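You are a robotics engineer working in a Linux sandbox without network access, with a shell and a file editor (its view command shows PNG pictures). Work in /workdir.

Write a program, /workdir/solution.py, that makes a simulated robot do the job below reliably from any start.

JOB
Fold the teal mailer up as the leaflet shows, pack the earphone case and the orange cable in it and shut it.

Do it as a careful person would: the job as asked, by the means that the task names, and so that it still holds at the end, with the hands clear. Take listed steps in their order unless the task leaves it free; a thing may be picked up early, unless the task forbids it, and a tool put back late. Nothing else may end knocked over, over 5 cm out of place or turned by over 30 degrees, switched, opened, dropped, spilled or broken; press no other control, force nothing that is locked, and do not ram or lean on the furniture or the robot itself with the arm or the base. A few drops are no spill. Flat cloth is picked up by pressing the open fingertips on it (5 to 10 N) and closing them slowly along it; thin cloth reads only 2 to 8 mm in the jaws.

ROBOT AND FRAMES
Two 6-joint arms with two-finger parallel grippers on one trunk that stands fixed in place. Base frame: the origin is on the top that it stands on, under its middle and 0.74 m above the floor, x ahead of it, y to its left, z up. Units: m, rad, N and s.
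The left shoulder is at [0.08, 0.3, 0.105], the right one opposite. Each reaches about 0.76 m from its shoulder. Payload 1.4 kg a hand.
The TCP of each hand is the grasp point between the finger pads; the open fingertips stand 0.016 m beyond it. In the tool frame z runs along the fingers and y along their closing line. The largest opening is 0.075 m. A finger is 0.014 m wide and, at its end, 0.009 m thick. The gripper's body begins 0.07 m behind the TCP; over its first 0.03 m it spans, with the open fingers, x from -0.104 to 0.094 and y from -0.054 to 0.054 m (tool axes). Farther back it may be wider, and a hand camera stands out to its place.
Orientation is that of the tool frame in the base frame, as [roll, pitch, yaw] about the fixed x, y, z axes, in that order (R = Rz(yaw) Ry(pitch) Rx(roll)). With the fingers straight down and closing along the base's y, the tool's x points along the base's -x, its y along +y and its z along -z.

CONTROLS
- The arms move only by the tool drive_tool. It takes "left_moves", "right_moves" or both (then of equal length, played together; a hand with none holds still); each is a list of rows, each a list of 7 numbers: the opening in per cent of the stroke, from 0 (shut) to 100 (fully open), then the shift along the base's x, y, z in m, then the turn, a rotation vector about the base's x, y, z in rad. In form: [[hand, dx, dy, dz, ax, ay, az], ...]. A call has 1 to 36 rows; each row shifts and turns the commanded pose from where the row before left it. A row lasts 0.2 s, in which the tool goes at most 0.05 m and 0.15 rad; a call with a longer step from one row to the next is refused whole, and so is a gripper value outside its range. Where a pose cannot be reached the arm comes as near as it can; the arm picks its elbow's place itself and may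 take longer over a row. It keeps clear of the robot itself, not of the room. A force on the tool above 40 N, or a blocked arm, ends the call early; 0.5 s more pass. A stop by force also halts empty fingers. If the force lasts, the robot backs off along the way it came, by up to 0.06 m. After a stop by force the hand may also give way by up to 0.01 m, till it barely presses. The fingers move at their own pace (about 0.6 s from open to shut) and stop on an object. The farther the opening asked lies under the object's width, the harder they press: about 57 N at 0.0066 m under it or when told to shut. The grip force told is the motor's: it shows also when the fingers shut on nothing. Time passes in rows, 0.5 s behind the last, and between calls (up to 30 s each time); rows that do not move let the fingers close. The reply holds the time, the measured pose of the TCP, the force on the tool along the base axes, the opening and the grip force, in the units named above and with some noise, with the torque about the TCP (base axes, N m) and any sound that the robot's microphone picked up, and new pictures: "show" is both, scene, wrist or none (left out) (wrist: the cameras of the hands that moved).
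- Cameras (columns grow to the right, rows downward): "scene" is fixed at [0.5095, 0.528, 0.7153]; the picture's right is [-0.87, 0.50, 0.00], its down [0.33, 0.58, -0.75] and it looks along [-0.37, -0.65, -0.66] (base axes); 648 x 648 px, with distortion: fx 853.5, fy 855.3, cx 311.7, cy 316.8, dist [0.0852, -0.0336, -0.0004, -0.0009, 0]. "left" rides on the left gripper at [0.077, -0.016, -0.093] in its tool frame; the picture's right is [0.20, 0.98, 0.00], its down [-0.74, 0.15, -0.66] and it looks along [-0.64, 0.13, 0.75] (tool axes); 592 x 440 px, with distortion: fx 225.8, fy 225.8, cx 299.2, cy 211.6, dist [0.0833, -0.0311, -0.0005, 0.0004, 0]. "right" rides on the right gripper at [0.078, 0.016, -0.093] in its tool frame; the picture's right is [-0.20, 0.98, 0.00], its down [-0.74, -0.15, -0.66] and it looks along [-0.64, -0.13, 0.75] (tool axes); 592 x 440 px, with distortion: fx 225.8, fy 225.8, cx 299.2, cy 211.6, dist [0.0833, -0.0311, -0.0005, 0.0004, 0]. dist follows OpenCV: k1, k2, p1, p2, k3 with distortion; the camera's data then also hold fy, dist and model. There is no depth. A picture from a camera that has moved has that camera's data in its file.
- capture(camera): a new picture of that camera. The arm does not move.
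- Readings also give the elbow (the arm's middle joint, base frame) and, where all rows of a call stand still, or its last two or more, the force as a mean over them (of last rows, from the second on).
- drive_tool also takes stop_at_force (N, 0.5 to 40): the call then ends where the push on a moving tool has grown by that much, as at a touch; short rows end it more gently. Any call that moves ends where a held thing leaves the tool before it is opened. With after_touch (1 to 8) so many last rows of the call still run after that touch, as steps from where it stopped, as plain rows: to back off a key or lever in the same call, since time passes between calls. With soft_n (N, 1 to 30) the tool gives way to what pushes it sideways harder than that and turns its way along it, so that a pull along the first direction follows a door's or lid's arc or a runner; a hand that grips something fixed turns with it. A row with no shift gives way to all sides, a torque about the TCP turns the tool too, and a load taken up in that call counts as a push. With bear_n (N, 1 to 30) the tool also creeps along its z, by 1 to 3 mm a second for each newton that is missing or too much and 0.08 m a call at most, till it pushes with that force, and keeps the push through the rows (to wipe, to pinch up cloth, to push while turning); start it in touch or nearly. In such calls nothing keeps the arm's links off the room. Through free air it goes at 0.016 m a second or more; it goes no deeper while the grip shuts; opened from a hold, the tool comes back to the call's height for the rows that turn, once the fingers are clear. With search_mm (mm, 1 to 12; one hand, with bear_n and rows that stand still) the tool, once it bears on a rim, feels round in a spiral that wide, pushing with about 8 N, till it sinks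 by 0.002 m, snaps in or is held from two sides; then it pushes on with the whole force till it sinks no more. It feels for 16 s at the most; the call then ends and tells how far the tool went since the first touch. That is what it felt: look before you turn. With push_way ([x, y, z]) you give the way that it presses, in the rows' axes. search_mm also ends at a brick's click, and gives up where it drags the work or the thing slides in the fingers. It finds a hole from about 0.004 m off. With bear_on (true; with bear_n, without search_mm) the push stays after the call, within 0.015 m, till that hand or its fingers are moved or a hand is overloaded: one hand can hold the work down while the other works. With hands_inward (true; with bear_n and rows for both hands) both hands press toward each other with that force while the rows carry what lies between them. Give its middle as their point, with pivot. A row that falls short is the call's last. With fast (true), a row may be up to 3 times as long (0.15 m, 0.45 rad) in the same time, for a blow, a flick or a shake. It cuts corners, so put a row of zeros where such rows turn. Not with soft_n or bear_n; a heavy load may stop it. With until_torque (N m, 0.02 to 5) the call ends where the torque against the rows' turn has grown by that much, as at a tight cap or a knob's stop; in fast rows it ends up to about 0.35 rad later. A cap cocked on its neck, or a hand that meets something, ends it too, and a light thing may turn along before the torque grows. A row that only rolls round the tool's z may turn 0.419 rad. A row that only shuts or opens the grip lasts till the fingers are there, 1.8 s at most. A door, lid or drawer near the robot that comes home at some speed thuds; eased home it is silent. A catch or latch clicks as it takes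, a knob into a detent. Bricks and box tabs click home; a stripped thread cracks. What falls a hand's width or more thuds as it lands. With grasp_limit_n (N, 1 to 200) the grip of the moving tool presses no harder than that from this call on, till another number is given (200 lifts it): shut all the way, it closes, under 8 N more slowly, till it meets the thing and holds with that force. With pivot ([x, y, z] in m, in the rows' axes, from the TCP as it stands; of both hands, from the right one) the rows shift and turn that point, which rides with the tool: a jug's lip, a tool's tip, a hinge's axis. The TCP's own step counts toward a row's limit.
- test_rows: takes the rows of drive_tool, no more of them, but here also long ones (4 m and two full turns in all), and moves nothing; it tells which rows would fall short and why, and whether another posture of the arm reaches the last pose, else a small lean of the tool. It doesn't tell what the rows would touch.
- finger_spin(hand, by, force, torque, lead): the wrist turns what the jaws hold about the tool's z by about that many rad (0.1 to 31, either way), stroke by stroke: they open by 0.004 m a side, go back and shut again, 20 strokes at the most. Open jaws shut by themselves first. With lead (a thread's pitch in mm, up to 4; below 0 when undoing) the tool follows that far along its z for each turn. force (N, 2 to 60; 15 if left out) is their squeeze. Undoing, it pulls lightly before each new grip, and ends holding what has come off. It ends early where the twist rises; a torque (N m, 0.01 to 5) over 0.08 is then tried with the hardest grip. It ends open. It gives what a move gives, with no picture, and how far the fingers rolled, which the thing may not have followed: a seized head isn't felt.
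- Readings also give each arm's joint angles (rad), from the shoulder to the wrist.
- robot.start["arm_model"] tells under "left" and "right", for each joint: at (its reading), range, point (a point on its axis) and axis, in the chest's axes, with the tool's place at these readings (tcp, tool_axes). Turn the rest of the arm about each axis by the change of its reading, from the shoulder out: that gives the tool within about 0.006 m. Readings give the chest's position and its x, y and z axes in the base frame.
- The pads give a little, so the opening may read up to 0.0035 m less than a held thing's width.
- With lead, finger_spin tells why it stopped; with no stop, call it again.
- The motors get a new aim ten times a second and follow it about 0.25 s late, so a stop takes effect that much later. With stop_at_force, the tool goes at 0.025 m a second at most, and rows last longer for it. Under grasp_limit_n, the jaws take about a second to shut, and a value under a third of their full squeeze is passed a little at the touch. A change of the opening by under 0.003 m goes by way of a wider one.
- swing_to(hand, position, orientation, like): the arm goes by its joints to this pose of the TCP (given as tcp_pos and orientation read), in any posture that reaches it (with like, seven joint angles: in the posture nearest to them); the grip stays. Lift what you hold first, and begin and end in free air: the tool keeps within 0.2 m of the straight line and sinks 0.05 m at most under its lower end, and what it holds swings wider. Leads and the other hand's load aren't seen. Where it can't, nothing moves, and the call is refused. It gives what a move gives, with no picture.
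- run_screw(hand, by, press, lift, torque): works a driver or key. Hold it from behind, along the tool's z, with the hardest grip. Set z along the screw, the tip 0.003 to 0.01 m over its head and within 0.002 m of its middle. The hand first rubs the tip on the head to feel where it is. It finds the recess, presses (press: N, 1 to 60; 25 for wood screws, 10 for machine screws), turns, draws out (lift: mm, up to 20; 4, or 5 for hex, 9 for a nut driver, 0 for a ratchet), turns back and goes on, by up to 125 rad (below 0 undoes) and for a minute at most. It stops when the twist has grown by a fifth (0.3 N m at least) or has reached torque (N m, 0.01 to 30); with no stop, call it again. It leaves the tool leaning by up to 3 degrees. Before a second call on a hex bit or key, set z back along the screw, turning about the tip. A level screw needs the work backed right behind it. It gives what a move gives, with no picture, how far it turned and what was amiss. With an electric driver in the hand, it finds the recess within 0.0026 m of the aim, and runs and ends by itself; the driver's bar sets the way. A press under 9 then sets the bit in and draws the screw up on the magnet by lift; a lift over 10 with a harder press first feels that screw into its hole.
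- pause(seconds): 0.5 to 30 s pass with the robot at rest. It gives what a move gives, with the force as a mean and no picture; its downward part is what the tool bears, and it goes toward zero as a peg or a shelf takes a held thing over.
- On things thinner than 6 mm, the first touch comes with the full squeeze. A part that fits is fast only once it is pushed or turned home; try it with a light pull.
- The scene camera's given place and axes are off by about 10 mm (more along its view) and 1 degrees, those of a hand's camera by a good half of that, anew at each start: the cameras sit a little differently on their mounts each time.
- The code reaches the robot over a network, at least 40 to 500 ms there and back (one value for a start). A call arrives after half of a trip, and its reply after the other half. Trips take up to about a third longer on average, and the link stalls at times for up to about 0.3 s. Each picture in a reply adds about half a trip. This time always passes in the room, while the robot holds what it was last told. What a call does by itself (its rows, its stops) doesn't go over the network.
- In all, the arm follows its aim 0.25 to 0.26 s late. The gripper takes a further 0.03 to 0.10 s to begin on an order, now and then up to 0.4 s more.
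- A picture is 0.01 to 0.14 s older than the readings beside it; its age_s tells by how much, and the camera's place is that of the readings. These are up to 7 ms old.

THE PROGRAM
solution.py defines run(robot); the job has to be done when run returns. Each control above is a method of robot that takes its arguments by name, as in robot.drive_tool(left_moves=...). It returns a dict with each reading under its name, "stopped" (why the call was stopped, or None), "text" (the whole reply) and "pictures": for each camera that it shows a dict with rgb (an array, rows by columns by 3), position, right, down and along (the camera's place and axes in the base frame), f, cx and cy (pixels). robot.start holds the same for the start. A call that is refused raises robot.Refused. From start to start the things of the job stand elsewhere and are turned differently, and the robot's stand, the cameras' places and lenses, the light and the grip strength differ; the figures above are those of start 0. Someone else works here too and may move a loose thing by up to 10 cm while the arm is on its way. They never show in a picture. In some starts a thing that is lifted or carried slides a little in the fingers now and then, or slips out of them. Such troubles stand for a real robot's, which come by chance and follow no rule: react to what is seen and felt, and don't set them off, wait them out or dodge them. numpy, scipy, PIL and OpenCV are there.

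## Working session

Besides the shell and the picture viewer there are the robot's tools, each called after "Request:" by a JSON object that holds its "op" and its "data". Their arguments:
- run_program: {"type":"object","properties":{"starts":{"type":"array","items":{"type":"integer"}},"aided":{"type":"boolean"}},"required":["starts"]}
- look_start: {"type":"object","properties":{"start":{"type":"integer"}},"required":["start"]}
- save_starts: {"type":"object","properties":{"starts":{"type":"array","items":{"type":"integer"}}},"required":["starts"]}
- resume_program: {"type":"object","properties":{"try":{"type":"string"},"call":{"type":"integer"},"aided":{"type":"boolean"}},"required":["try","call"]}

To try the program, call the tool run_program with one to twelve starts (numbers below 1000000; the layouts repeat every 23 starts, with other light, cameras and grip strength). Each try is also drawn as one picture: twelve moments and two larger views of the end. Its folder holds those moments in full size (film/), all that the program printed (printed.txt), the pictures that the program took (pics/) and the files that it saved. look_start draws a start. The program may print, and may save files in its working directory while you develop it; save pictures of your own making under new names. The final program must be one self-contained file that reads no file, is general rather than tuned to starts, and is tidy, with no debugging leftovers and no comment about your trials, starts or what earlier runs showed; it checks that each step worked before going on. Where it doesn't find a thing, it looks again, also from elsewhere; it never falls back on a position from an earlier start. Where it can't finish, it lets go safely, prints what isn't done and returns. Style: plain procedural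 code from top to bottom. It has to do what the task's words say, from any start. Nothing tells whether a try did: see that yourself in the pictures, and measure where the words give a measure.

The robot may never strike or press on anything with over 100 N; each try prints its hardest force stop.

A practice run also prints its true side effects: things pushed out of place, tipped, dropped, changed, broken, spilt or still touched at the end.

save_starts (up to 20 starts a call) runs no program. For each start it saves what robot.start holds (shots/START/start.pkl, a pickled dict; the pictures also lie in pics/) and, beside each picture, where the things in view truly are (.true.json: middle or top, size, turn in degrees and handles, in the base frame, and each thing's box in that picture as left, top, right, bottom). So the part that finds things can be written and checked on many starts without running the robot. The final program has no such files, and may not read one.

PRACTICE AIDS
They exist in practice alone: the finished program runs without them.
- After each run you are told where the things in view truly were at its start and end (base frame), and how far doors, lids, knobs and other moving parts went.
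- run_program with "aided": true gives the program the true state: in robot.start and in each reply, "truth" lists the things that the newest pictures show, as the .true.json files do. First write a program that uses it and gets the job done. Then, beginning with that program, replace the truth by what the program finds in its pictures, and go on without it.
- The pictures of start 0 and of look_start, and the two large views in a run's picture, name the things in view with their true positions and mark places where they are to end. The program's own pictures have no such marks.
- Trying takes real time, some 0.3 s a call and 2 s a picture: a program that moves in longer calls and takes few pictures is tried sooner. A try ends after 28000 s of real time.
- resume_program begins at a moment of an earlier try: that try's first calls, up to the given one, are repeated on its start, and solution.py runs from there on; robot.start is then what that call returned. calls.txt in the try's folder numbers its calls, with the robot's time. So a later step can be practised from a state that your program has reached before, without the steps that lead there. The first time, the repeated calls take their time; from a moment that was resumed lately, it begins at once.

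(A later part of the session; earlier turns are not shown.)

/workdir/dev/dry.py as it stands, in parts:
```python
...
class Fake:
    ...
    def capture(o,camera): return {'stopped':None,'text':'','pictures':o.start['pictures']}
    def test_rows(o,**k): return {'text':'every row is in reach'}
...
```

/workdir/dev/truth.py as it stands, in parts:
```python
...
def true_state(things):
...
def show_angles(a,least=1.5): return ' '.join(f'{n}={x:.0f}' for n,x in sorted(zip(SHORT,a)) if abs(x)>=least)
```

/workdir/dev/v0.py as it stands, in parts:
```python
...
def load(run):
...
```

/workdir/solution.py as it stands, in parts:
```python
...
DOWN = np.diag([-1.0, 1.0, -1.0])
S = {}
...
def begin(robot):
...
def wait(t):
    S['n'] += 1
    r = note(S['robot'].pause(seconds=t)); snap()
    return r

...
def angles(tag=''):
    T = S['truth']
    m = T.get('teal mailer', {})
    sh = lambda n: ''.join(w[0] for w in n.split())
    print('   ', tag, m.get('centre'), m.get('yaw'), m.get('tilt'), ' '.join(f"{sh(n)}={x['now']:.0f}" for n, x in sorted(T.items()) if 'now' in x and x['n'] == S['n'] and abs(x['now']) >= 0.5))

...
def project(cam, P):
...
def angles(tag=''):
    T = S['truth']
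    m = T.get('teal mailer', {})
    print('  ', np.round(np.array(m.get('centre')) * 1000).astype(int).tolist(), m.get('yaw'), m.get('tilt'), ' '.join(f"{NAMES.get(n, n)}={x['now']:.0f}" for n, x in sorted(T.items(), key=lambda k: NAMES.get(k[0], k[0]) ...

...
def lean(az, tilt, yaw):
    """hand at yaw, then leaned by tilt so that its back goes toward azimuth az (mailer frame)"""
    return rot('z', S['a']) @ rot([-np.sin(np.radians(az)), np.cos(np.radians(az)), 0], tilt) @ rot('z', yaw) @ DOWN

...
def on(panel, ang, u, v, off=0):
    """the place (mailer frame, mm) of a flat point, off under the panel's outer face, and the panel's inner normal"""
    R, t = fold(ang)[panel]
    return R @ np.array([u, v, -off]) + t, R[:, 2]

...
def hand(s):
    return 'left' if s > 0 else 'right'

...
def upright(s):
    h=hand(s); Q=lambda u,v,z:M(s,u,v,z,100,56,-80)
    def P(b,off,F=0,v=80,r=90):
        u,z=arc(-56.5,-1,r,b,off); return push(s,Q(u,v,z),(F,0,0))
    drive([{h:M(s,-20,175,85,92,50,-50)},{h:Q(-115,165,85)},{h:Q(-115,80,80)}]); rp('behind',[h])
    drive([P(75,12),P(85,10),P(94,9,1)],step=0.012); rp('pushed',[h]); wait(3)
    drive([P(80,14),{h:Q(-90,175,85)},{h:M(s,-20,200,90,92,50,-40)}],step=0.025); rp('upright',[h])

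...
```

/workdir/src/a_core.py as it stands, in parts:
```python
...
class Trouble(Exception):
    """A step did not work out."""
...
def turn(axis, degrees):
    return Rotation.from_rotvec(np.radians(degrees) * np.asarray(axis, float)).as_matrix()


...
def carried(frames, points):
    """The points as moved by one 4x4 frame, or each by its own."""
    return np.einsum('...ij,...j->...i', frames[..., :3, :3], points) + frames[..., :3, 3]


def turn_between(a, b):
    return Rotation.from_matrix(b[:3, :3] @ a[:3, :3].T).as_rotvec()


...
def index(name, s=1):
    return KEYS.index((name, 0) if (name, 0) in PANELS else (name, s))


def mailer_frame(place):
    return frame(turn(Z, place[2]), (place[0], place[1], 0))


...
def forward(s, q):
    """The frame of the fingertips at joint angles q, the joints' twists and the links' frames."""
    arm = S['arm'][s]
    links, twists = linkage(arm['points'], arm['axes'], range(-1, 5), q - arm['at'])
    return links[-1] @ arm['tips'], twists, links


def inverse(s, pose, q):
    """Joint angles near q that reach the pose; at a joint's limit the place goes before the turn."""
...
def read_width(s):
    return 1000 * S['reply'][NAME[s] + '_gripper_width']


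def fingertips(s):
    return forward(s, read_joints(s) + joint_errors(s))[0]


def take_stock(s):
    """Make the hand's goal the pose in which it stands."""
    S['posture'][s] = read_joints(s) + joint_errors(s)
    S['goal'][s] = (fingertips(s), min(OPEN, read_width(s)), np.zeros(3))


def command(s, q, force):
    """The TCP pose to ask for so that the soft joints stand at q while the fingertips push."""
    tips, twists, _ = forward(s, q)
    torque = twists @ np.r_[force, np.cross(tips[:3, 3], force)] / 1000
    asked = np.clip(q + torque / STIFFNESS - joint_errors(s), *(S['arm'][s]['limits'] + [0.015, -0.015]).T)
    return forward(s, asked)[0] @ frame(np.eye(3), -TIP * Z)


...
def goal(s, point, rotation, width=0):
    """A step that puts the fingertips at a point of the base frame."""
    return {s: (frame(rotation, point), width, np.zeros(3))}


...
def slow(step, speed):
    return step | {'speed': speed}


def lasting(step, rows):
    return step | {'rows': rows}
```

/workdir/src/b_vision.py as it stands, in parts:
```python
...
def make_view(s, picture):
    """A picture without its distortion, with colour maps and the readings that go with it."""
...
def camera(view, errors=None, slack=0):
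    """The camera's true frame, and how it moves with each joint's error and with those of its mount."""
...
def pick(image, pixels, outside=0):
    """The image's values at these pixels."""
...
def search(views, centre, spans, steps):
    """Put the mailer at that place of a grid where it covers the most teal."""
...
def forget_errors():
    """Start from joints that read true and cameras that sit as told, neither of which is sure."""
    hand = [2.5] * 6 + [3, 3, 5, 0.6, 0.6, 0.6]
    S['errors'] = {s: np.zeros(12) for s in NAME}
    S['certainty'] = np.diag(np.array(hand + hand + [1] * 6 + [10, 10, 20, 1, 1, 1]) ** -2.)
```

View /tmp/a.png

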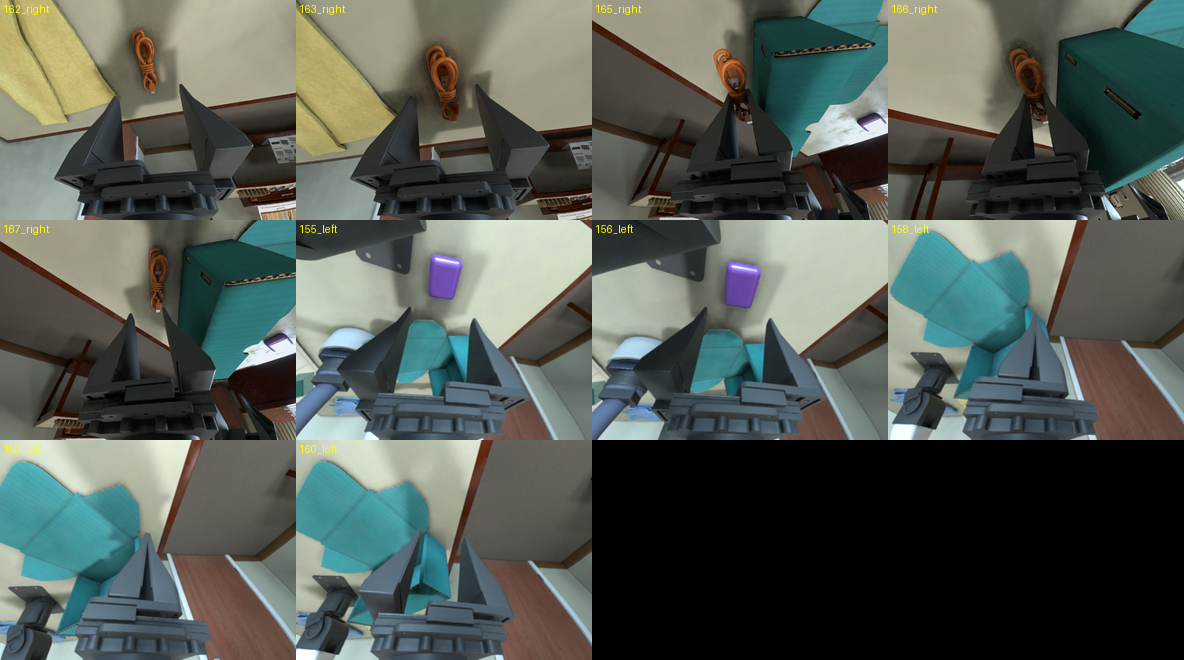

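```bash
cd /workdir; cat > src/c_find.py <<'EOF'


def look(**expected):
    """Look at the mailer from where the hands are. The creases named have been worked on and
    should stand at about these angles."""
    S['views'] = take(1, -1, 0)
    S['expected'] = expected


def angle(name, s=1):
    return S['angles'][index(name, s)]


# ---------------------------------------------------------------- the table and the loose things

TABLE = np.moveaxis(np.mgrid[-60:480:2., -700:600:2.], 0, -1)
SIZES = {'earphone case': (62, 46, 20), 'orange cable': (102, 29, 19)}


def from_above(view, image, z, outside=0):
    """The image as a map of the level plane at height z."""
    pixels, depths = project(view, camera(view)[0], np.dstack([TABLE, np.full(TABLE.shape[:2], z)]))
    return np.where(depths > 20, pick(image.astype(np.float32), pixels, outside), outside)


def table_edge(views):
    """The x at which the table's pale top meets the red strip along its front."""
    places = []
    for view in views:
        red, green, blue = view['rgb']
        strip = from_above(view, (red > 1.55 * green) & (view['hidden'] == 0), 0) > 0.5
        top = from_above(view, (np.abs(np.log(red / green)) < 0.25) & (green > 70) & (view['hidden'] == 0), 0) > 0.5
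        meets = top[:-12] & top[3:-9] & ~strip[5:-7] & strip[6:-6] & strip[9:-3] & (np.abs(TABLE[6:-6, :, 1]) < 300)
        places += list(TABLE[6:-6][meets][:, 0] - 1)
    places = [x for x in places if x > 220]
    if len(places) < 30:
        raise Trouble("the table's front edge is not in sight")
    return np.median(places)


def spot(thing, views):
    """(x, y, yaw, share in sight) of the thing in the view that shows most of it, or None."""
    length, width, height = SIZES[thing]
    best = None
    for view in views:
        red, green, blue = view['rgb']
        warm, yellow = np.log(red / green), np.log(green / blue)
        if thing == 'earphone case':
            coloured = (yellow < -0.22) & (warm > 0.02) & (warm - yellow > 0.42)
        else:
            coloured = (warm > 0.33) & (yellow > 0.45) & (yellow > 0.7 * warm)
        layers = [cv2.morphologyEx(np.uint8(from_above(view, coloured, z) > 0.5), cv2.MORPH_CLOSE, np.ones((6, 6)))
                  for z in (0.3 * height, 0.75 * height)]
        ground = cv2.morphologyEx(layers[0] & layers[1] & (TABLE[..., 0] < S['edge']), cv2.MORPH_OPEN, np.ones((3, 3)))
        count, labels = cv2.connectedComponents(ground)
        for label in range(1, count):
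            cells = TABLE[labels == label]
            (x, y), (a, b), yaw = cv2.minAreaRect(cells.astype(np.float32))
            a, b, yaw = (a, b, yaw) if a > b else (b, a, yaw + 90)
            share = 4 * len(cells) / (length * width)
            worth = min(share, 0.7) - 0.1 * (view['side'] == 0) - np.hypot(*(view['camera'][:2, 3] - (x, y))) / 5000
            if share > 0.1 and a < 1.4 * length and b < width + 22 and (best is None or worth > best[0]):
                best = worth, np.array([x, y, yaw, share])
    return best and best[1]
EOF
cat > src/d_steps.py <<'EOF'


# ---------------------------------------------------------------- poses and moves that the steps share

def both(pose, *args):
    return pose(1, *args) | pose(-1, *args)


def watch(s):
    return at(s, (20, 165, 125), lean(90, 15, -90), OPEN)


def ready(s, width=0):
    return at(s, (0, 200, 100), lean(90, 45, -50), width)


def along_wall(s, point, tilt, pitch, gap, width=None, push=(0, 0, 0)):
    """Jaws across a side wall; the inner pad's tip goes to the point while they are gap apart."""
    return at(s, point, turn(X, -tilt) @ turn(Y, pitch) @ DOWN, gap if width is None else width, -gap / 2, push)


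def spring(stiffness, degrees, arm):
    """The force that holds a crease of this stiffness (N m per rad) at an angle, at this arm."""
    return 1000 * stiffness * np.radians(0.46 * degrees + 5) * np.clip(degrees / 20, 0, 1) / arm


def press_down(pose, force, above=25):
    """Hold the card to the table; pose(z, force) gives the hand."""
    move(pose(above), slow(pose(2), 8), slow(pose(2, force), 8))


def shutting(pose):
    """Steps that shut the jaws gently; pose(width) gives the hand."""
    return [lasting(pose(34), 2)] + [pose(width) for width in (27, 21, 16, 11, 7, 4, 0, 0)]


def carry(target, hands, parts=5):
    """Slide the mailer to a new place; hands() gives the poses that hold it."""
    start, steps = S['place'], []
    for share in np.arange(1, parts + 1) / parts:
        S['place'] = start + share * (np.array(target) - start)
        steps.append(hands())
    move(*steps, speed=10)


def front_grip(s, width=0, z=22, v=45, u=57.5, force=0):
    return at(s, (u, v, z), lean(82, 37, -90), width, push=(0, 0, -force))


def grip_front(s):
    move(front_grip(s, OPEN, 95, 90), front_grip(s, OPEN, 85), slow(front_grip(s, OPEN), 20),
         *shutting(lambda width: front_grip(s, width)))


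def release_front(s):
    move(slow(front_grip(s), 12), *[front_grip(s, width) for width in (8, 15, 22, 30)],
         front_grip(s, 30, 90), front_grip(s, 30, 100, 130, 40))


# ---------------------------------------------------------------- getting ready

def calibrate(postures, views):
    """Learn the errors of the joints and cameras from views of the flat blank."""
    for posture in postures:
        move(posture)
        views = views + take(1, -1)
    search(views[:3], S['place'], (15, 15, 6), (15, 15, 6))
    if fit(views, np.zeros(len(KEYS)), (45, 35, 25, 18, 12, 8, 5, 4, 4), learn=True) < 0.7:
        raise Trouble('the views of the flat mailer do not agree')
    S['edge'] = table_edge(views)
    S['views'] = views
    for s in (1, -1):
        take_stock(s)


def find_blank():
    forget_errors()
    S.update(place=np.array([250., 0, 0]), angles=np.zeros(len(KEYS)))
    move(both(lambda s: at(s, (0, 290, 150), lean(90, 5, -80), OPEN)))
    views = take(1, -1, 0)
    search(views, (220, -40, 0), (120, 220, 56), (20, 20, 8))
    found = S['place']
    S['place'] = np.array([max(found[0], 250), np.clip(found[1], -130, 100), 0])
    postures = [both(lambda s: at(s, (0, 160, 110), lean(90, 10, -70), OPEN)),
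                both(lambda s: at(s, (10, 150, 90), lean(90, 35, -40), OPEN)),
                both(lambda s: at(s, (-10, 110, 100), DOWN, OPEN))]
    S['place'] = found
    calibrate(postures, views)


def find(thing):
    """Where the thing lies; the hands look round for it if need be."""
    seen = spot(thing, S['views'])
    for x, y in ((260, 290), (260, 420), (240, 180), (300, 500)):
        if seen is not None and seen[3] > 0.45:
            break
        move(*[goal(s, (x, s * y, 140), lean(90 * s, 5, -70 * s), OPEN) for s in (1, -1)])
        seen = spot(thing, take(1, -1, 0))
    if seen is None:
        raise Trouble(f'the {thing} is not in sight')
    return seen


def reachable(s, steps):
    """Whether the hand can take these poses without meeting its limits or the robot."""
    rows, q, last = [], S['posture'][s], S['sent'][s]
    for step in steps:
        pose = step[s][0]
        q = inverse(s, pose, q)
        tips, asked = forward(s, q)[0], command(s, q, np.zeros(3))
        if np.linalg.norm(tips[:3, 3] - pose[:3, 3]) > 2 or np.linalg.norm(turn_between(tips, pose)) > 0.05:
            return False
        rows.append([100., *map(float, (asked[:3, 3] - last[:3, 3]) / 1000), *map(float, turn_between(last, asked))])
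        last = asked
    return 'every row is in reach' in S['robot'].test_rows(**{NAME[s] + '_moves': rows})['text']


def pick_up(thing, s, grips):
    """Take the thing with hand s. A grip is (the hand's turn against the thing's length, the yaw
    that the hand should be near). Returns the grip's turn and the hand's rotation."""
    seen = find(thing)
    for _ in range(4):
        for (against, near), tilt in ((grip, tilt) for grip in grips for tilt in (0, 12, 25, 38)):
            yaw = (seen[2] + against - near + 90) % 180 - 90 + near
            rotation = lean(yaw, tilt, yaw)
            over = lambda z, width=OPEN: goal(s, (*(seen[:2] + (z - 10) * np.tan(np.radians(tilt / 2)) * turn(Z, yaw)[:2, 0]), z), rotation, width)
            if reachable(s, [over(70), over(35), over(4)]):
                break
        else:
            raise Trouble(f'the {thing} cannot be reached')
        move(over(70))
        last, S['views'] = seen, take(s)
        seen = find(thing)
        if np.hypot(*(seen - last)[:2]) < 6 and abs((seen[2] - last[2] + 90) % 180 - 90) < 8:
            break
    move(over(30), slow(over(4), 10))
    move(lasting(over(4, 0), 5), grasp_limit_n=30)
    move(over(70, 0), speed=20)
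    if not holds(thing, s):
        move(lasting(over(70), 3), grasp_limit_n=200)
        S['views'] = take(s)
        raise Trouble(f'the {thing} is not in the hand')
    return against, rotation


def holds(thing, s):
    return read_width(s) > 0.35 * SIZES[thing][1]


def park_case():
    """Set the case down where the mailer does not pass and the left hand can take it later."""
    x, y, yaw, _ = find('earphone case')
    if y < 0 or (x > 190 and y > 275 and abs(yaw % 180 - 90) < 30):
        return
    against, rotation = pick_up('earphone case', 1, [(0, -60), (90, 0)])
    facing = -rotation[:, 0]
    rotation = turn(Z, against - 80 - np.degrees(np.arctan2(facing[1], facing[0]))) @ rotation
    over = lambda z, width=0: goal(1, (232, 295, z), rotation, width)
    move(over(70), over(20), slow(over(3), 8), speed=30)
    move(lasting(over(3, OPEN), 4), slow(over(70, OPEN), 20), grasp_limit_n=200)


def drag(target):
    """Take the flat blank by the rims of its front ears and slide it."""
    beside = lambda v, z: both(lambda s: at(s, (82, v, z), DOWN))
    move(beside(168, 70), beside(168, 25), slow(beside(168, -4), 8), slow(beside(132, -4), 10))
    carry(target, lambda: beside(132, -4))
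    move(beside(170, -4), beside(170, 60), speed=20)


def bring_to_edge():
    """Lay the blank so that its front wall sticks out over the table's edge."""
    drag((S['edge'] - 22, 32, 0))
    move(both(lambda s: at(s, (0, 170, 110), lean(90, 10, -80), OPEN)))
    views = take(1, -1, 0)
    search(views, S['place'], (100, 100, 24), (20, 20, 8))
    calibrate([both(lambda s: at(s, (-40, 110, 110), DOWN, OPEN)),
               both(lambda s: along_wall(s, (0, 110, 70), 30, 22, 50)),
               both(lambda s: at(s, (-30, 200, 70), lean(90, 50, -30), OPEN)),
               both(lambda s: at(s, (0, 150, 60), lean(90, 37, -90), OPEN)),
               both(ready, OPEN)], views)
    move(both(watch))


# ---------------------------------------------------------------- the front and back walls

def raise_back():
    """Tip the blank on the table's edge, slip a finger under the lid's wing and swing the lid over."""
    def lever(z):
        return at(1, (104, 60, z), lean(150, 15, -30))

    def anchor(u, v):
        return lambda z, force=0: at(1, (u, v, z), lean(88, 54, 0), push=(0, 0, -force))

    def finger(point, tilt, roll, push=(0, 0, 0), toward=90):
        return at(-1, point, lean(toward, tilt, toward - 90 + roll), OPEN, 37, push)

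    def lift(degrees, arm, v, tilt, roll, off, stiffness=0.5, toward=90):
        point, way = on('back', -56.5 - arm, v, off, back=degrees)
        return finger(point, tilt, roll, way * spring(stiffness, degrees, arm), toward)

    middle, aside = anchor(8, 60), anchor(14, 112)
    move(lever(70) | ready(-1, OPEN), lever(25) | finger((-90, 165, 70), 30, 0),
         finger((-160, 155, 35), 62, 10), finger((-168, 155, 12), 66, 10))
    move(lever(-19), speed=6)
    move(finger((-170, 105, 12), 66, 10), speed=15)
    move(slow(lever(25), 8), middle(45))
    press_down(middle, 25)
    move(lift(20, 112, 98, 66, 20, 4), lift(40, 110, 95, 66, 38, 1), lift(62, 108, 92, 66, 55, -2),
         lift(85, 105, 90, 66, 68, -5), lift(105, 102, 88, 66, 75, -8), lift(85, 105, 90, 66, 68, -5, 0.3),
         lift(62, 108, 90, 66, 55, -2, 0), lift(50, 108, 88, 66, 48, 2, 0), speed=15)
    move(slow(middle(4), 15), middle(16), aside(16))
    press_down(aside, 25, 16)
    move(lift(62, 108, 88, 66, 55, -2, 0.2), lift(85, 105, 88, 66, 68, -5), lift(105, 102, 86, 66, 75, -8),
         lift(122, 100, 85, 64, 78, -9), lift(138, 98, 84, 60, 80, -10), lift(152, 98, 84, 56, 80, -10), speed=15)
    move(lift(122, 100, 86, 64, 78, -5, 0.2), lift(100, 102, 88, 66, 75, -2, 0), lift(85, 105, 90, 66, 68, 3, 0),
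         lift(76, 108, 95, 66, 65, 10, 0, 92), lift(76, 108, 170, 66, 65, 10, 0, 95), speed=12)
    move(finger((-20, 210, 100), 40, 30, toward=92), slow(aside(4), 15), aside(30), both(ready), both(watch))
    look(back=72, wing=6)


def raise_front():
    def anchor(z, force=0):
        return at(1, (-15, -15, z), lean(92, 30, -90), push=(0, 0, -force))

    def fold(degrees, toward, tilt, arm, off, stiffness=0.45):
        point, way = on('front', 56.5 + arm, 35, off, front=degrees)
        return at(-1, point, lean(toward, tilt, 0), push=way * spring(stiffness, degrees, arm))

    move(at(-1, (100, 150, 70), lean(100, 35, 0)) | at(1, (30, 100, 40), lean(92, 42, -45)),
         at(1, (10, 40, 30), lean(92, 33, -82)), at(-1, (138, 50, 20), lean(88, 62, 0)) | anchor(25))
    press_down(anchor, 22)
    move(at(-1, (136, 35, -28), lean(88, 62, 0)), at(-1, (110, 35, -28), lean(74, 64, 0)), speed=20)
    move(fold(0, 74, 64, 54, 20), fold(30, 75, 64, 52, 12), fold(60, 75, 62, 50, 8), fold(90, 72, 58, 50, 8),
         fold(115, 72, 54, 48, 8), fold(135, 75, 50, 48, 7), fold(155, 77, 48, 48, 6, 0.5), speed=12)
    wait(12)
    move(fold(135, 80, 47, 48, 9, 0), fold(110, 80, 47, 48, 11, 0), fold(85, 80, 47, 48, 13, 0),
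         fold(80, 80, 47, 95, 13, 0), speed=15)
    move(slow(anchor(4), 15), anchor(40), at(1, (0, 60, 85), lean(90, 34, -85)),
         at(1, (0, 150, 95), lean(90, 45, -50)) | at(-1, (20, 200, 100), lean(95, 45, -30)), both(watch))
    look(front=88, front_ear=-12)


def set_back():
    """Bend the back wall far over by itself, so that it stays upright."""
    def anchor(z, force=0, v=122):
        return at(1, (-2, v, z), lean(90, 54, 0), push=(0, 0, -force))

    def fold(degrees, toward, tilt, off, stiffness=0.45):
        point, way = on('back', -104.5, 60, off, back=degrees)
        return at(-1, point, lean(toward, tilt, -90), push=way * spring(stiffness, degrees, 48))

    move(both(ready), anchor(70, v=150) | at(-1, (-85, 200, 70), lean(125, 58, -70)),
         anchor(25) | at(-1, (-98, 165, 42), lean(148, 62, -90)))
    press_down(anchor, 24)
    move(at(-1, (-98, 60, 42), lean(150, 62, -90)), speed=25)
    move(fold(72, 150, 62, 8, 0), fold(90, 145, 56, 8, 0.1), fold(108, 140, 48, 8, 0.2), fold(125, 135, 38, 7, 0.3),
         fold(140, 130, 30, 6), fold(155, 125, 25, 5, 0.55), speed=12)
    wait(12)
    move(fold(135, 130, 32, 7, 0), fold(110, 140, 48, 9, 0), fold(85, 145, 56, 11, 0),
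         at(-1, (-88, 60, 46), lean(145, 58, -90)), speed=15)
    move(at(-1, (-88, 170, 48), lean(140, 58, -90)), at(-1, (-40, 210, 100), lean(100, 45, -50)), speed=25)
    move(slow(anchor(4), 15), anchor(30), both(ready), both(watch))
    look(back=86, back_ear=-10)


def nudge_back(s):
    """Push the back wall upright again where it has sagged."""
    def behind(point, force=0):
        return at(s, point, lean(100, 56, -80), push=(force, 0, 0))

    def lid(degrees, off, force=0):
        return behind(on('back', -146.5, 80, off, back=degrees)[0], force)

    move(at(s, (-20, 185, 95), lean(92, 50, -50)), behind((-115, 165, 85)), behind((-115, 80, 80)))
    move(lid(75, 11), lid(85, 9), lid(94, 8, 1), speed=12)
    wait(3)
    move(lid(80, 13), behind((-90, 175, 85)), ready(s), speed=25)
    move(watch(s))
    look(back=88)


# ---------------------------------------------------------------- the ears

def fold_back_ear(s):
    def fold(degrees, off=8, stiffness=0.08, back=86):
        point, way = on('back ear', -72.5, 128, off, back=back, back_ear=degrees)
        return at(s, point, lean(90, 55, -10), push=way * spring(stiffness, degrees, 38))

    move(at(s, (-30, 200, 70), lean(90, 50, -30)), at(s, (-93, 175, 24), lean(90, 55, -10)),
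         at(s, (-93, 130, 18), lean(90, 55, -10)))
    move(fold(-10, 14), fold(25, 11), fold(60), fold(90), fold(115), fold(140), fold(162, back=80), speed=12)
    wait(9)
    move(fold(140, 8, 0), fold(115, 8, 0), fold(90, 14, 0), at(s, (-20, 160, 50), lean(90, 55, -10)), speed=20)


def fold_front_ear(s):
    def finger(point, push=(0, 0, 0)):
        return at(s, point, lean(90, 39, -90), push=push)

    def fold(degrees, off=9, stiffness=0.07):
        point, way = on('front ear', 78.5, 130, off, front=89, front_ear=degrees)
        return finger(point, way * spring(stiffness, degrees, 40))

    move(at(s, (10, 165, 90), lean(90, 48, -50)), finger((50, 150, 90)), finger((95, 130, 85)), finger((95, 128, 22)))
    move(fold(-10, 12), fold(25), fold(60), fold(90), fold(115), fold(135), fold(156), speed=12)
    wait(6)
    move(fold(135, 9, 0), fold(115, 9, 0), fold(90, 14, 0), finger((15, 130, 40)), speed=20)
    move(finger((15, 160, 100)))


def fold_ears(s):
    grip_front(-s)
    move(ready(s))
    fold_back_ear(s)
    fold_front_ear(s)
    release_front(-s)
    move(both(watch))
    look(side=s, back=78, back_ear=95, front_ear=98)


# ---------------------------------------------------------------- the side walls

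def raise_side(s):
    """Tip the mailer to get a finger under the side flap, stand its outer wall up and bend the rest inward."""
    def finger(v, z):
        return at(s, (12, v, z), lean(90, 58, 0))

    def tipped(degrees):
        rotation = turn(X, -degrees)
        return at(-s, rotation @ [57.5, 45 - 94.5, 22] + 94.5 * Y, rotation @ lean(82, 37, -90))

    def lift(outer, bend, arm, off, tilt, pitch, force, width=0):
        point, way = on('inner', 0, 163.2 + arm, off, outer=outer, top=0.6 * bend, inner=0.4 * bend)
        return along_wall(s, point, tilt, pitch, width, push=way * force)

    grip_front(-s)
    carry((min(320, S['edge'] - 35), 18 * s, 0), lambda: front_grip(-s) | at(s, (0, 220, 100), lean(95, 48, -35)))
    look()
    move(finger(245, 50), lasting(slow(finger(245, 15) | tipped(10), 12), 8), slow(finger(200, 15), 12))
    move(lasting(front_grip(-s), 5), front_grip(-s, force=14), speed=8)
    move(lift(25, 6, 34, 16, 58, 5, 0), lift(45, 8, 32, 10, 58, 10, 1), lift(65, 10, 34, 7, 60, 14, 1), speed=12)
    carry((min(297, S['edge'] - 50), 25 * s, 12 * s), lambda: lift(65, 10, 34, 7, 60, 14, 1) | front_grip(-s), 8)
    look(side=s, outer=62, top=5, inner=5)
    move(front_grip(-s, force=14) | lift(70, 10, 37, 6, 60, 20, 1), lasting(lift(75, 10, 39, 5, 60, 22, 1, OPEN), 4),
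         lift(90, 14, 42, 3, 60, 24, 1.5, OPEN), speed=12)
    move(curl(s, 35, 25, 56, 25, (0, -2, -1), gap=72), curl(s, 55, 42, 48, 26, (0, -2, -2), slack=2),
         curl(s, 72, 55, 40, 28, (0, -1, -3)), curl(s, 87, 63, 33, 29, (0, -1, -4)), speed=12)
    release_front(-s)
    move(watch(-s))
    look(side=s, outer=90, top=82, inner=12)


def curl(s, bend, top, tilt, pitch, push, arm=42, u=-4, gap=None, slack=0):
    """The inner pad bends the inner wall, in all by bend, while the outer pad backs the outer wall."""
    point = on('inner', u, 163.2 + arm, outer=90, top=top, inner=bend - top)[0]
    across, slant = 94.8 + slack - point[1], np.radians(tilt)
    if gap is None:
        gap = across / np.cos(slant) if tilt > 0 else across * np.cos(slant) - (65 - point[2]) * np.sin(slant)
    return lasting(along_wall(s, point, tilt, pitch, min(gap, OPEN), push=push), 2)


def latch_side(s):
    """Roll the inner wall down over the ears and press its tabs into their slots."""
    def clamp(force):
        return along_wall(s, (-11, 85, 35), -4, 20, 14, 0, (0, 0, -force))

    def on_top(z, force=0):
        return along_wall(s, (0, 87, z), 0, 17, 0, push=(0, 0, -force))

    move(curl(s, 96, 72, 24, 28, (0, 0, -5), 42, -6), curl(s, 108, 88, 14, 26, (0, 0, -6), 40, -8))
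    move(curl(s, 120, 95, 7, 24, (0, 0, -7), 38, -10), curl(s, 134, 100, 2, 22, (0, 0, -7), 36, -11))
    move(curl(s, 148, 100, -2, 20, (0, 0, -7), 34, -11), curl(s, 158, 100, -4, 20, (0, 0, -7), 33, -11))
    move(lasting(clamp(7), 6))
    move(lasting(clamp(7), 4), grasp_limit_n=11)
    for force in (16, 24, 30):
        move(clamp(force), speed=6)
        if 'click' in S['heard']:
            break
    move(clamp(2), speed=12)
    pose = fingertips(s)
    away = mailer_frame(S['place'])[:3, :3]
    move(lasting(goal(s, pose[:3, 3], pose[:3, :3], 38), 3),
         goal(s, pose[:3, 3] + away @ [10, 5 * s, 45], turn(away[:, 0], -10 * s) @ pose[:3, :3], 38),
         speed=15, grasp_limit_n=200)
    move(watch(s))
    look(side=s, outer=90, top=82, inner=98, back_ear=90, front_ear=90)
    move(lasting(on_top(80), 4), slow(on_top(68), 10), slow(on_top(66, 18), 8))
    move(slow(on_top(70), 15), along_wall(s, (15, 95, 85), 10, 12, 0), watch(s))
    look(side=s, top=88, inner=92)


def roll_side(s):
    raise_side(s)
    latch_side(s)


def centre():
    grip_front(1)
    carry((min(305, S['edge'] - 50), 0, 0), lambda: front_grip(1) | watch(-1))
    release_front(1)
    move(both(watch))
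    look()
EOF
cat > src/y_run.py <<'EOF'


# ---------------------------------------------------------------- the job

STAGES = [('find', find_blank), ('park', park_case), ('edge', bring_to_edge), ('back', raise_back), ('front', raise_front), ('setback', set_back),
          ('earsR', lambda: fold_ears(-1)), ('earsL', lambda: fold_ears(1)), ('nudge', lambda: nudge_back(1)),
          ('sideL', lambda: roll_side(1)), ('sideR', lambda: roll_side(-1)), ('centre', centre)]
EOF
cat > dev/shim.py <<'EOF'

# ======== development shim ========
import sys, pickle, copy, base64, traceback, time, zlib
np.set_printoptions(precision=1, suppress=True, linewidth=200)
DEV = dict(n=0, truth=None, looks=[], snaps={}, shift=None, log=[])
def _state(): return copy.deepcopy({k: v for k, v in S.items() if k not in ('robot', 'views', 'reply')})
class Spy:
    def __init__(o, r): o.r = r; o.start = r.start; o.Refused = r.Refused
    def __getattr__(o, name):
        def f(**k):
            out = getattr(o.r, name)(**k); DEV['n'] += 1
            if out.get('truth'): DEV['truth'] = out['truth']
            if out.get('stopped'): print('   STOP', out['stopped'][:110])
            if name != 'test_rows':
                for l in out['text'].split('\n'):
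                    if 'out of reach' in l: print('   REACH', l[:5], l.split('can:')[1][:130])
            if out.get('heard'): print('   HEARD', out['heard'])
            return out
        return f
def _true():
    if not DEV['truth']: return None, np.full(len(KEYS), np.nan), {}
    p, a, by = true_state(DEV['truth'])
    if p is not None and DEV['shift'] is not None:
        p = np.r_[carried(DEV['shift'][0], np.r_[p[:2], 0])[:2], p[2] + DEV['shift'][1]]
    return p, a, by
def _where():
    f = sys._getframe(2)
    return f'{f.f_code.co_name}:{f.f_lineno - f.f_code.co_firstlineno}'
def _I(x): return ','.join(str(int(round(k))) for k in x)
def _report(tag, hands):
    p, a, by = _true(); inv = np.linalg.inv(mailer_frame(S['place'] if p is None else p)); t = ''
    for s in hands:
        tips = fingertips(s); e = inv[:3, :3] @ (tips[:3, 3] - S['goal'][s][0][:3, 3])
        t += f" {NAME[s][0]}({_I(carried(inv, tips[:3, 3]))}) e({_I(e)}) w{read_width(s):.0f}"
    m = by.get('teal mailer', {})
    print(f"[{DEV['n']}] {tag}{t} |", '' if p is None else _I(p), 'tilt%d' % m['tilt'] if m.get('tilt') else '', show_angles(a))
_move, _look, _calibrate, _spot = move, look, calibrate, spot
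def move(*steps, **k):
    tag = _where()
    try: _move(*steps, **k)
    finally: _report(tag, [s for s in (1, -1) if any(s in w for w in steps)])
def _keep(views): return [{k: (np.clip(np.dstack(x) - 6, 0, 255).astype(np.uint8) if k == 'rgb' else x) for k, x in v.items() if k not in ('teal', 'hidden')} for v in views]
_take = take
def take(*sides):
    wait(0.5); out = []; DEV['raw'] = []
    for s in sides:
        pic = S['robot'].capture(camera=NAME[s])['pictures'][NAME[s]]; out.append(make_view(s, pic))
        DEV['raw'].append((s, {**pic, 'rgb': cv2.imencode('.png', pic['rgb'])[1]}))
    DEV['log'].append(dict(n=DEV['n'], raw=DEV['raw'], reply={k: v for k, v in S['reply'].items() if k not in ('pictures', 'truth')}, state=_state(), true=_true(), tag=_where()))
    return out
def look(*args, **k):
    tag = _where(); i = len(DEV['log']); t0 = time.process_time()
    out = _look(*args, **k)
    DEV['log'][i].update(look=(args, k), tag=tag)
    p, a, by = _true()
    if p is None: print(f"[{DEV['n']}] LOOK {tag}", _I(S['place']), show_angles(S['angles']), out); return out
    if TRUTH:
        S['place'] = p; S['angles'] = np.where(np.isnan(a), S['angles'], a)
        print(f"[{DEV['n']}] LOOK {tag}", _I(p), show_angles(S['angles']))
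    else:
        print(f"[{DEV['n']}] LOOK {tag}", _I(p), show_angles(a), '|| off', S['place'] - p, show_angles(S['angles'] - a, 4), out, '%.1fs' % (time.process_time() - t0))
    return out
def calibrate(*a):
    try: _calibrate(*a)
    finally:
        DEV['shift'] = None; p = _true()[0]
        if p is not None: DEV['shift'] = (mailer_frame(S['place']) @ np.linalg.inv(mailer_frame(p)), S['place'][2] - p[2])
        print('CAL', S['place'], p, 'edge', S.get('edge'), S['errors'][1][:6], S['errors'][-1][:6], S['errors'][0][6:])
def spot(thing, views):
    out = _spot(thing, views); t = _true()[2].get(thing)
    print('   SPOT', thing, out, t and (_I(carried(DEV['shift'][0], np.array(t['centre']) * 1000)), round(t['yaw'] + DEV['shift'][1])))
    return out
def run(robot):
    spy = Spy(robot); DEV['truth'] = robot.start.get('truth'); first = 0
    if RESUME:
        blobs = pickle.loads(zlib.decompress(base64.b64decode(RESUME)))
        name, st, n, shift, _ = min(blobs, key=lambda b: abs(b[4] - robot.start['t']) + np.abs(b[1]['joints0'] - np.array(robot.start.get('left_joint angles'))).sum())
        S.update(st); S.update(robot=spy, reply=robot.start, views=[]); DEV.update(n=n, shift=shift); first = [x[0] for x in STAGES].index(name)
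    else: begin(spy)
    try:
        for name, stage in STAGES[first:]:
            if name in SKIP: continue
            DEV['snaps'][name] = (name, _state() | {'joints0': np.array(S['reply']['left_joint angles'])}, DEV['n'], DEV['shift'], S['reply']['t'])
            print('==', name, DEV['n'])
            stage()
            if name == LAST: break
    except Exception: print('FAILED', traceback.format_exc()[-500:])
    pickle.dump(DEV['log'], open('looks.pkl', 'wb')); pickle.dump(DEV['snaps'], open('snaps.pkl', 'wb'))
    print(' ' * 3000)
EOF
cat > dev/mk.py <<'EOF'
#!/usr/bin/env python3
"""mk.py [truth] [last=stage] [from=run:stage] [skip=a,b]"""
import sys,glob,pickle,base64,zlib
A=dict((a.split('=')+[1])[:2] for a in sys.argv[1:])
src=''.join(open(f).read() for f in sorted(glob.glob('/workdir/src/[a-y]_*.py')))+open('/workdir/dev/truth.py').read()+open('/workdir/dev/shim.py').read()
res=None
if 'from' in A:
    r,st=A['from'].split(':'); blobs=[]
    for d in sum((sorted(glob.glob(f'/workdir/runs/{x}*')) for x in r.split(',')),[]):
        s=pickle.load(open(d+'/snaps.pkl','rb'))
        if st in s: blobs.append(s[st]); print(d.split('/')[-1],s[st][2],end='; ')
    res=base64.b64encode(zlib.compress(pickle.dumps(blobs))).decode()
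src+=f"\nTRUTH={'truth' in A}\nLAST={A.get('last')!r}\nSKIP={A.get('skip','').split(',')!r}\nRESUME={res!r}\n"
compile(src,'solution.py','exec'); open('/workdir/solution.py','w').write(src); print('built',src.count('\n'))
EOF
chmod +x dev/mk.py; dev/mk.py truth last=setback
```

```text
built 1100
```

Request:
{"op": "run_program", "data": {"starts": [16,4,9], "aided": true}}

```text
start 16: the program ran to its end; ended at 196 s after 96 calls; force stops 0; side effects: none; picture: runs/074_start16/film.png
truly, at the start (base frame, m): teal mailer middle [0.182, -0.076, 0.002], turned 77.0 degrees; earphone case middle [0.148, 0.215, 0.01], turned 98.0 degrees; teal mailer inside top [0.179, -0.075, 0.003], turned 77.0 degrees; orange cable middle [0.228, -0.438, 0.009], turned 178.0 degrees; yellow cloth middle [0.181, -0.615, 0.006]; teal mailer right inner wall middle [0.226, 0.113, 0.002], turned to 0.0 degrees (shut 90.0, open 0.0); blue towel middle [-0.093, -0.617, 0.01]; teal mailer right wall top middle [0.218, 0.08, 0.002], turned to 0.0 degrees (shut 90.0, open 0.0); teal mailer left inner wall middle [0.139, -0.265, 0.002], turned to 0.0 degrees (shut 90.0, open 0.0); teal mailer right front ear middle [0.292, 0.017, 0.002], turned to -0.0 degrees (shut 90.0, open 0.0); teal mailer right outer wall middle [0.21, 0.046, 0.002], turned to -0.0 degrees (shut 90.0, open 0.0); teal mailer left wall top middle [0.147, -0.232, 0.002], turned to 0.0 degrees (shut 90.0, open 0.0); teal mailer left front ear middle [0.241, -0.207, 0.002], turned to -0.0 degrees (shut 90.0, open 0.0); teal mailer left outer wall middle [0.155, -0.198, 0.002], turned to -0.0 degrees (shut 90.0, open 0.0); teal mailer right back ear middle [0.123, 0.056, 0.002], turned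 to 0.0 degrees (shut 90.0, open 0.0); teal mailer left back ear middle [0.072, -0.169, 0.002], turned to 0.0 degrees (shut 90.0, open 0.0)
truly, at the end (base frame, m): teal mailer middle [0.345, 0.021, 0.002], turned 93.0 degrees; earphone case middle [0.218, 0.29, 0.01], turned 100.0 degrees; teal mailer inside top [0.341, 0.021, 0.003], turned 93.0 degrees; orange cable middle [0.228, -0.438, 0.009], turned 178.0 degrees; teal mailer left lid wing middle [0.297, -0.085, 0.12], turned to 20.3 degrees (shut 90.0, open 0.0); teal mailer right lid wing middle [0.279, 0.123, 0.12], turned to 0.0 degrees (shut 90.0, open 0.0); teal mailer right front ear middle [0.404, 0.138, 0.031], turned to -12.4 degrees (shut 90.0, open 0.0); teal mailer left front ear middle [0.415, -0.09, 0.031], turned to -12.4 degrees (shut 90.0, open 0.0); teal mailer right wall top middle [0.337, 0.181, 0.002], turned to 0.7 degrees (shut 90.0, open 0.0); teal mailer right inner wall middle [0.336, 0.215, 0.002], turned to -0.0 degrees (shut 90.0, open 0.0); teal mailer left wall top middle [0.352, -0.139, 0.002], turned to -0.0 degrees (shut 90.0, open 0.0); teal mailer left inner wall middle [0.353, -0.173, 0.002], turned to 0.0 degrees (shut 90.0, open 0.0); teal mailer left back ear middle [0.287, -0.096, 0.031], turned to -12.8 degrees (shut 90.0, open 0.0); teal mailer right outer wall middle [0.339, 0.146, 0.002], turned to -0.0 degrees (shut 90.0, open 0.0); teal mailer right back ear middle [0.276, 0.132, 0.031], turned to -12.8 degrees (shut 90.0, open 0.0); teal mailer left outer wall middle [0.35, -0.104, 0.002], turned to 0.0 degrees (shut 90.0, open 0.0)
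truly, parts that move: teal mailer right inner wall turns from 90 (shut) to 0 (open) degrees: 0 at the start, 0 to 0 on the way, -0 at the end; teal mailer right wall top turns from 90 (shut) to 0 (open) degrees: 0 at the start, 0 to 0.7 on the way, 0.7 at the end; teal mailer left inner wall turns from 90 (shut) to 0 (open) degrees: 0 at the start, 0 to 0 on the way, 0 at the end; teal mailer right front ear turns from 90 (shut) to 0 (open) degrees: -0 at the start, -27.8 to 0.3 on the way, -12.4 at the end; teal mailer right outer wall turns from 90 (shut) to 0 (open) degrees: -0 at the start, -0.1 to 0.9 on the way, -0 at the end; teal mailer left wall top turns from 90 (shut) to 0 (open) degrees: 0 at the start, 0 to 0 on the way, -0 at the end; teal mailer left front ear turns from 90 (shut) to 0 (open) degrees: -0 at the start, -27.8 to 0.1 on the way, -12.4 at the end; teal mailer left outer wall turns from 90 (shut) to 0 (open) degrees: -0 at the start, -0 to 0.1 on the way, 0 at the end

start 4: the program ran to its end; ended at 238 s after 95 calls; force stops 0; side effects: none; picture: runs/074_start4/film.png
truly, at the start (base frame, m): teal mailer middle [0.212, -0.09, 0.002], turned 70.0 degrees; earphone case middle [0.141, 0.194, 0.01], turned 129.0 degrees; teal mailer inside top [0.209, -0.089, 0.003], turned 70.0 degrees; orange cable middle [0.242, -0.416, 0.009], turned -162.0 degrees; yellow cloth middle [0.181, -0.615, 0.006]; teal mailer right inner wall middle [0.279, 0.092, 0.002], turned to 0.0 degrees (shut 90.0, open 0.0); teal mailer right wall top middle [0.267, 0.06, 0.002], turned to 0.0 degrees (shut 90.0, open 0.0); blue towel middle [-0.093, -0.617, 0.01]; teal mailer right outer wall middle [0.255, 0.027, 0.002], turned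 to -0.0 degrees (shut 90.0, open 0.0); teal mailer right front ear middle [0.333, -0.012, 0.002], turned to -0.0 degrees (shut 90.0, open 0.0); teal mailer right back ear middle [0.171, 0.047, 0.002], turned to 0.0 degrees (shut 90.0, open 0.0); teal mailer left inner wall middle [0.145, -0.273, 0.002], turned to 0.0 degrees (shut 90.0, open 0.0); teal mailer right lid wing middle [0.085, 0.069, 0.002], turned to 0.0 degrees (shut 90.0, open 0.0); teal mailer left wall top middle [0.157, -0.24, 0.002], turned to 0.0 degrees (shut 90.0, open 0.0); teal mailer left front ear middle [0.254, -0.228, 0.002], turned to -0.0 degrees (shut 90.0, open 0.0); teal mailer left outer wall middle [0.169, -0.208, 0.002], turned to -0.0 degrees (shut 90.0, open 0.0)
truly, at the end (base frame, m): teal mailer middle [0.341, 0.034, 0.002], turned 92.0 degrees; earphone case middle [0.22, 0.295, 0.01], turned 102.0 degrees; teal mailer inside top [0.337, 0.034, 0.003], turned 92.0 degrees; orange cable middle [0.242, -0.416, 0.009], turned -162.0 degrees; teal mailer left lid wing middle [0.292, -0.071, 0.12], turned to 21.5 degrees (shut 90.0, open 0.0); teal mailer right lid wing middle [0.277, 0.137, 0.12], turned to 0.0 degrees (shut 90.0, open 0.0); teal mailer right front ear middle [0.403, 0.15, 0.031], turned to -13.1 degrees (shut 90.0, open 0.0); teal mailer left front ear middle [0.41, -0.078, 0.031], turned to -13.1 degrees (shut 90.0, open 0.0); teal mailer left wall top middle [0.346, -0.126, 0.002], turned to -0.0 degrees (shut 90.0, open 0.0); teal mailer left inner wall middle [0.347, -0.16, 0.002], turned to -0.0 degrees (shut 90.0, open 0.0); teal mailer right wall top middle [0.336, 0.194, 0.002], turned to 0.7 degrees (shut 90.0, open 0.0); teal mailer left back ear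 middle [0.282, -0.082, 0.031], turned to -12.2 degrees (shut 90.0, open 0.0); teal mailer right inner wall middle [0.335, 0.228, 0.002], turned to -0.0 degrees (shut 90.0, open 0.0); teal mailer left outer wall middle [0.345, -0.091, 0.002], turned to 0.0 degrees (shut 90.0, open 0.0); teal mailer right outer wall middle [0.338, 0.159, 0.002], turned to -0.0 degrees (shut 90.0, open 0.0); teal mailer right back ear middle [0.275, 0.147, 0.031], turned to -12.2 degrees (shut 90.0, open 0.0)
truly, parts that move: teal mailer right inner wall turns from 90 (shut) to 0 (open) degrees: 0 at the start, 0 to 0 on the way, -0 at the end; teal mailer right wall top turns from 90 (shut) to 0 (open) degrees: 0 at the start, 0 to 0.7 on the way, 0.7 at the end; teal mailer right outer wall turns from 90 (shut) to 0 (open) degrees: -0 at the start, -0.1 to 0.9 on the way, -0 at the end; teal mailer right front ear turns from 90 (shut) to 0 (open) degrees: -0 at the start, -27.9 to 3.3 on the way, -13.1 at the end; teal mailer right back ear turns from 90 (shut) to 0 (open) degrees: 0 at the start, -27.2 to 1.3 on the way, -12.2 at the end; teal mailer left inner wall turns from 90 (shut) to 0 (open) degrees: 0 at the start, 0 to 0 on the way, -0 at the end; teal mailer right lid wing turns from 90 (shut) to 0 (open) degrees: 0 at the start, 0 to 0 on the way, 0 at the end; teal mailer left wall top turns from 90 (shut) to 0 (open) degrees: 0 at the start, 0 to 0 on the way, -0 at the end

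start 9: the program ran to its end; ended at 208 s after 94 calls; force stops 0; side effects: none; picture: runs/074_start9/film.png
truly, at the start (base frame, m): teal mailer middle [0.25, -0.163, 0.002], turned 95.0 degrees; earphone case middle [0.128, 0.187, 0.01], turned 129.0 degrees; teal mailer inside top [0.246, -0.163, 0.003], turned 95.0 degrees; orange cable middle [0.155, -0.442, 0.009], turned 168.0 degrees; teal mailer left front ear middle [0.347, -0.27, 0.002], turned to -0.0 degrees (shut 90.0, open 0.0); teal mailer left wall top middle [0.264, -0.322, 0.002], turned to 0.0 degrees (shut 90.0, open 0.0); teal mailer left outer wall middle [0.261, -0.288, 0.002], turned to -0.0 degrees (shut 90.0, open 0.0); teal mailer left inner wall middle [0.268, -0.356, 0.002], turned to 0.0 degrees (shut 90.0, open 0.0); teal mailer front wall middle [0.337, -0.155, 0.002], turned to 0.0 degrees (shut 90.0, open 0.0); teal mailer left back ear middle [0.174, -0.286, 0.002], turned to 0.0 degrees (shut 90.0, open 0.0); teal mailer right front ear middle [0.325, -0.041, 0.002], turned to -0.0 degrees (shut 90.0, open 0.0); teal mailer back wall middle [0.162, -0.171, 0.002], turned to -0.0 degrees (shut 90.0, open 0.0); teal mailer right inner wall middle [0.232, 0.03, 0.002], turned to 0.0 degrees (shut 90.0, open 0.0); teal mailer left lid wing middle [0.085, -0.284, 0.002], turned to 0.0 degrees (shut 90.0, open 0.0); teal mailer lid middle [0.076, -0.179, 0.002], turned to -0.0 degrees (shut 90.0, open 0.0); yellow cloth middle [0.181, -0.615, 0.006]
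truly, at the end (base frame, m): teal mailer middle [0.344, 0.034, 0.002], turned 92.0 degrees; earphone case middle [0.243, 0.292, 0.01], turned 101.0 degrees; teal mailer inside top [0.34, 0.033, 0.003], turned 92.0 degrees; orange cable middle [0.155, -0.442, 0.009], turned 168.0 degrees; teal mailer left lid wing middle [0.296, -0.073, 0.12], turned to 19.3 degrees (shut 90.0, open 0.0); teal mailer right lid wing middle [0.28, 0.136, 0.12], turned to 0.0 degrees (shut 90.0, open 0.0); teal mailer right front ear middle [0.404, 0.151, 0.031], turned to -11.3 degrees (shut 90.0, open 0.0); teal mailer left front ear middle [0.414, -0.078, 0.031], turned to -11.3 degrees (shut 90.0, open 0.0); teal mailer left wall top middle [0.351, -0.126, 0.002], turned to 0.0 degrees (shut 90.0, open 0.0); teal mailer right wall top middle [0.338, 0.193, 0.002], turned to 0.7 degrees (shut 90.0, open 0.0); teal mailer left inner wall middle [0.353, -0.16, 0.002], turned to 0.0 degrees (shut 90.0, open 0.0); teal mailer right inner wall middle [0.336, 0.228, 0.002], turned to -0.0 degrees (shut 90.0, open 0.0); teal mailer left back ear middle [0.286, -0.083, 0.031], turned to -12.3 degrees (shut 90.0, open 0.0); teal mailer left outer wall middle [0.35, -0.091, 0.002], turned to 0.0 degrees (shut 90.0, open 0.0); teal mailer right back ear middle [0.276, 0.145, 0.031], turned to -12.3 degrees (shut 90.0, open 0.0); teal mailer right outer wall middle [0.339, 0.158, 0.002], turned to -0.0 degrees (shut 90.0, open 0.0)
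truly, parts that move: teal mailer left front ear turns from 90 (shut) to 0 (open) degrees: -0 at the start, -25.9 to -0 on the way, -11.3 at the end; teal mailer left wall top turns from 90 (shut) to 0 (open) degrees: 0 at the start, 0 to 0 on the way, 0 at the end; teal mailer left outer wall turns from 90 (shut) to 0 (open) degrees: -0 at the start, -0 to 0.1 on the way, 0 at the end; teal mailer left inner wall turns from 90 (shut) to 0 (open) degrees: 0 at the start, 0 to 0 on the way, 0 at the end; teal mailer front wall turns from 90 (shut) to 0 (open) degrees: 0 at the start, -2 to 145.8 on the way, 83.8 at the end; teal mailer left back ear turns from 90 (shut) to 0 (open) degrees: 0 at the start, -27.7 to 0 on the way, -12.3 at the end; teal mailer right front ear turns from 90 (shut) to 0 (open) degrees: -0 at the start, -25.9 to 2.2 on the way, -11.3 at the end; teal mailer back wall turns from 90 (shut) to 0 (open) degrees: -0 at the start, -0.7 to 147.7 on the way, 87.6 at the end
```

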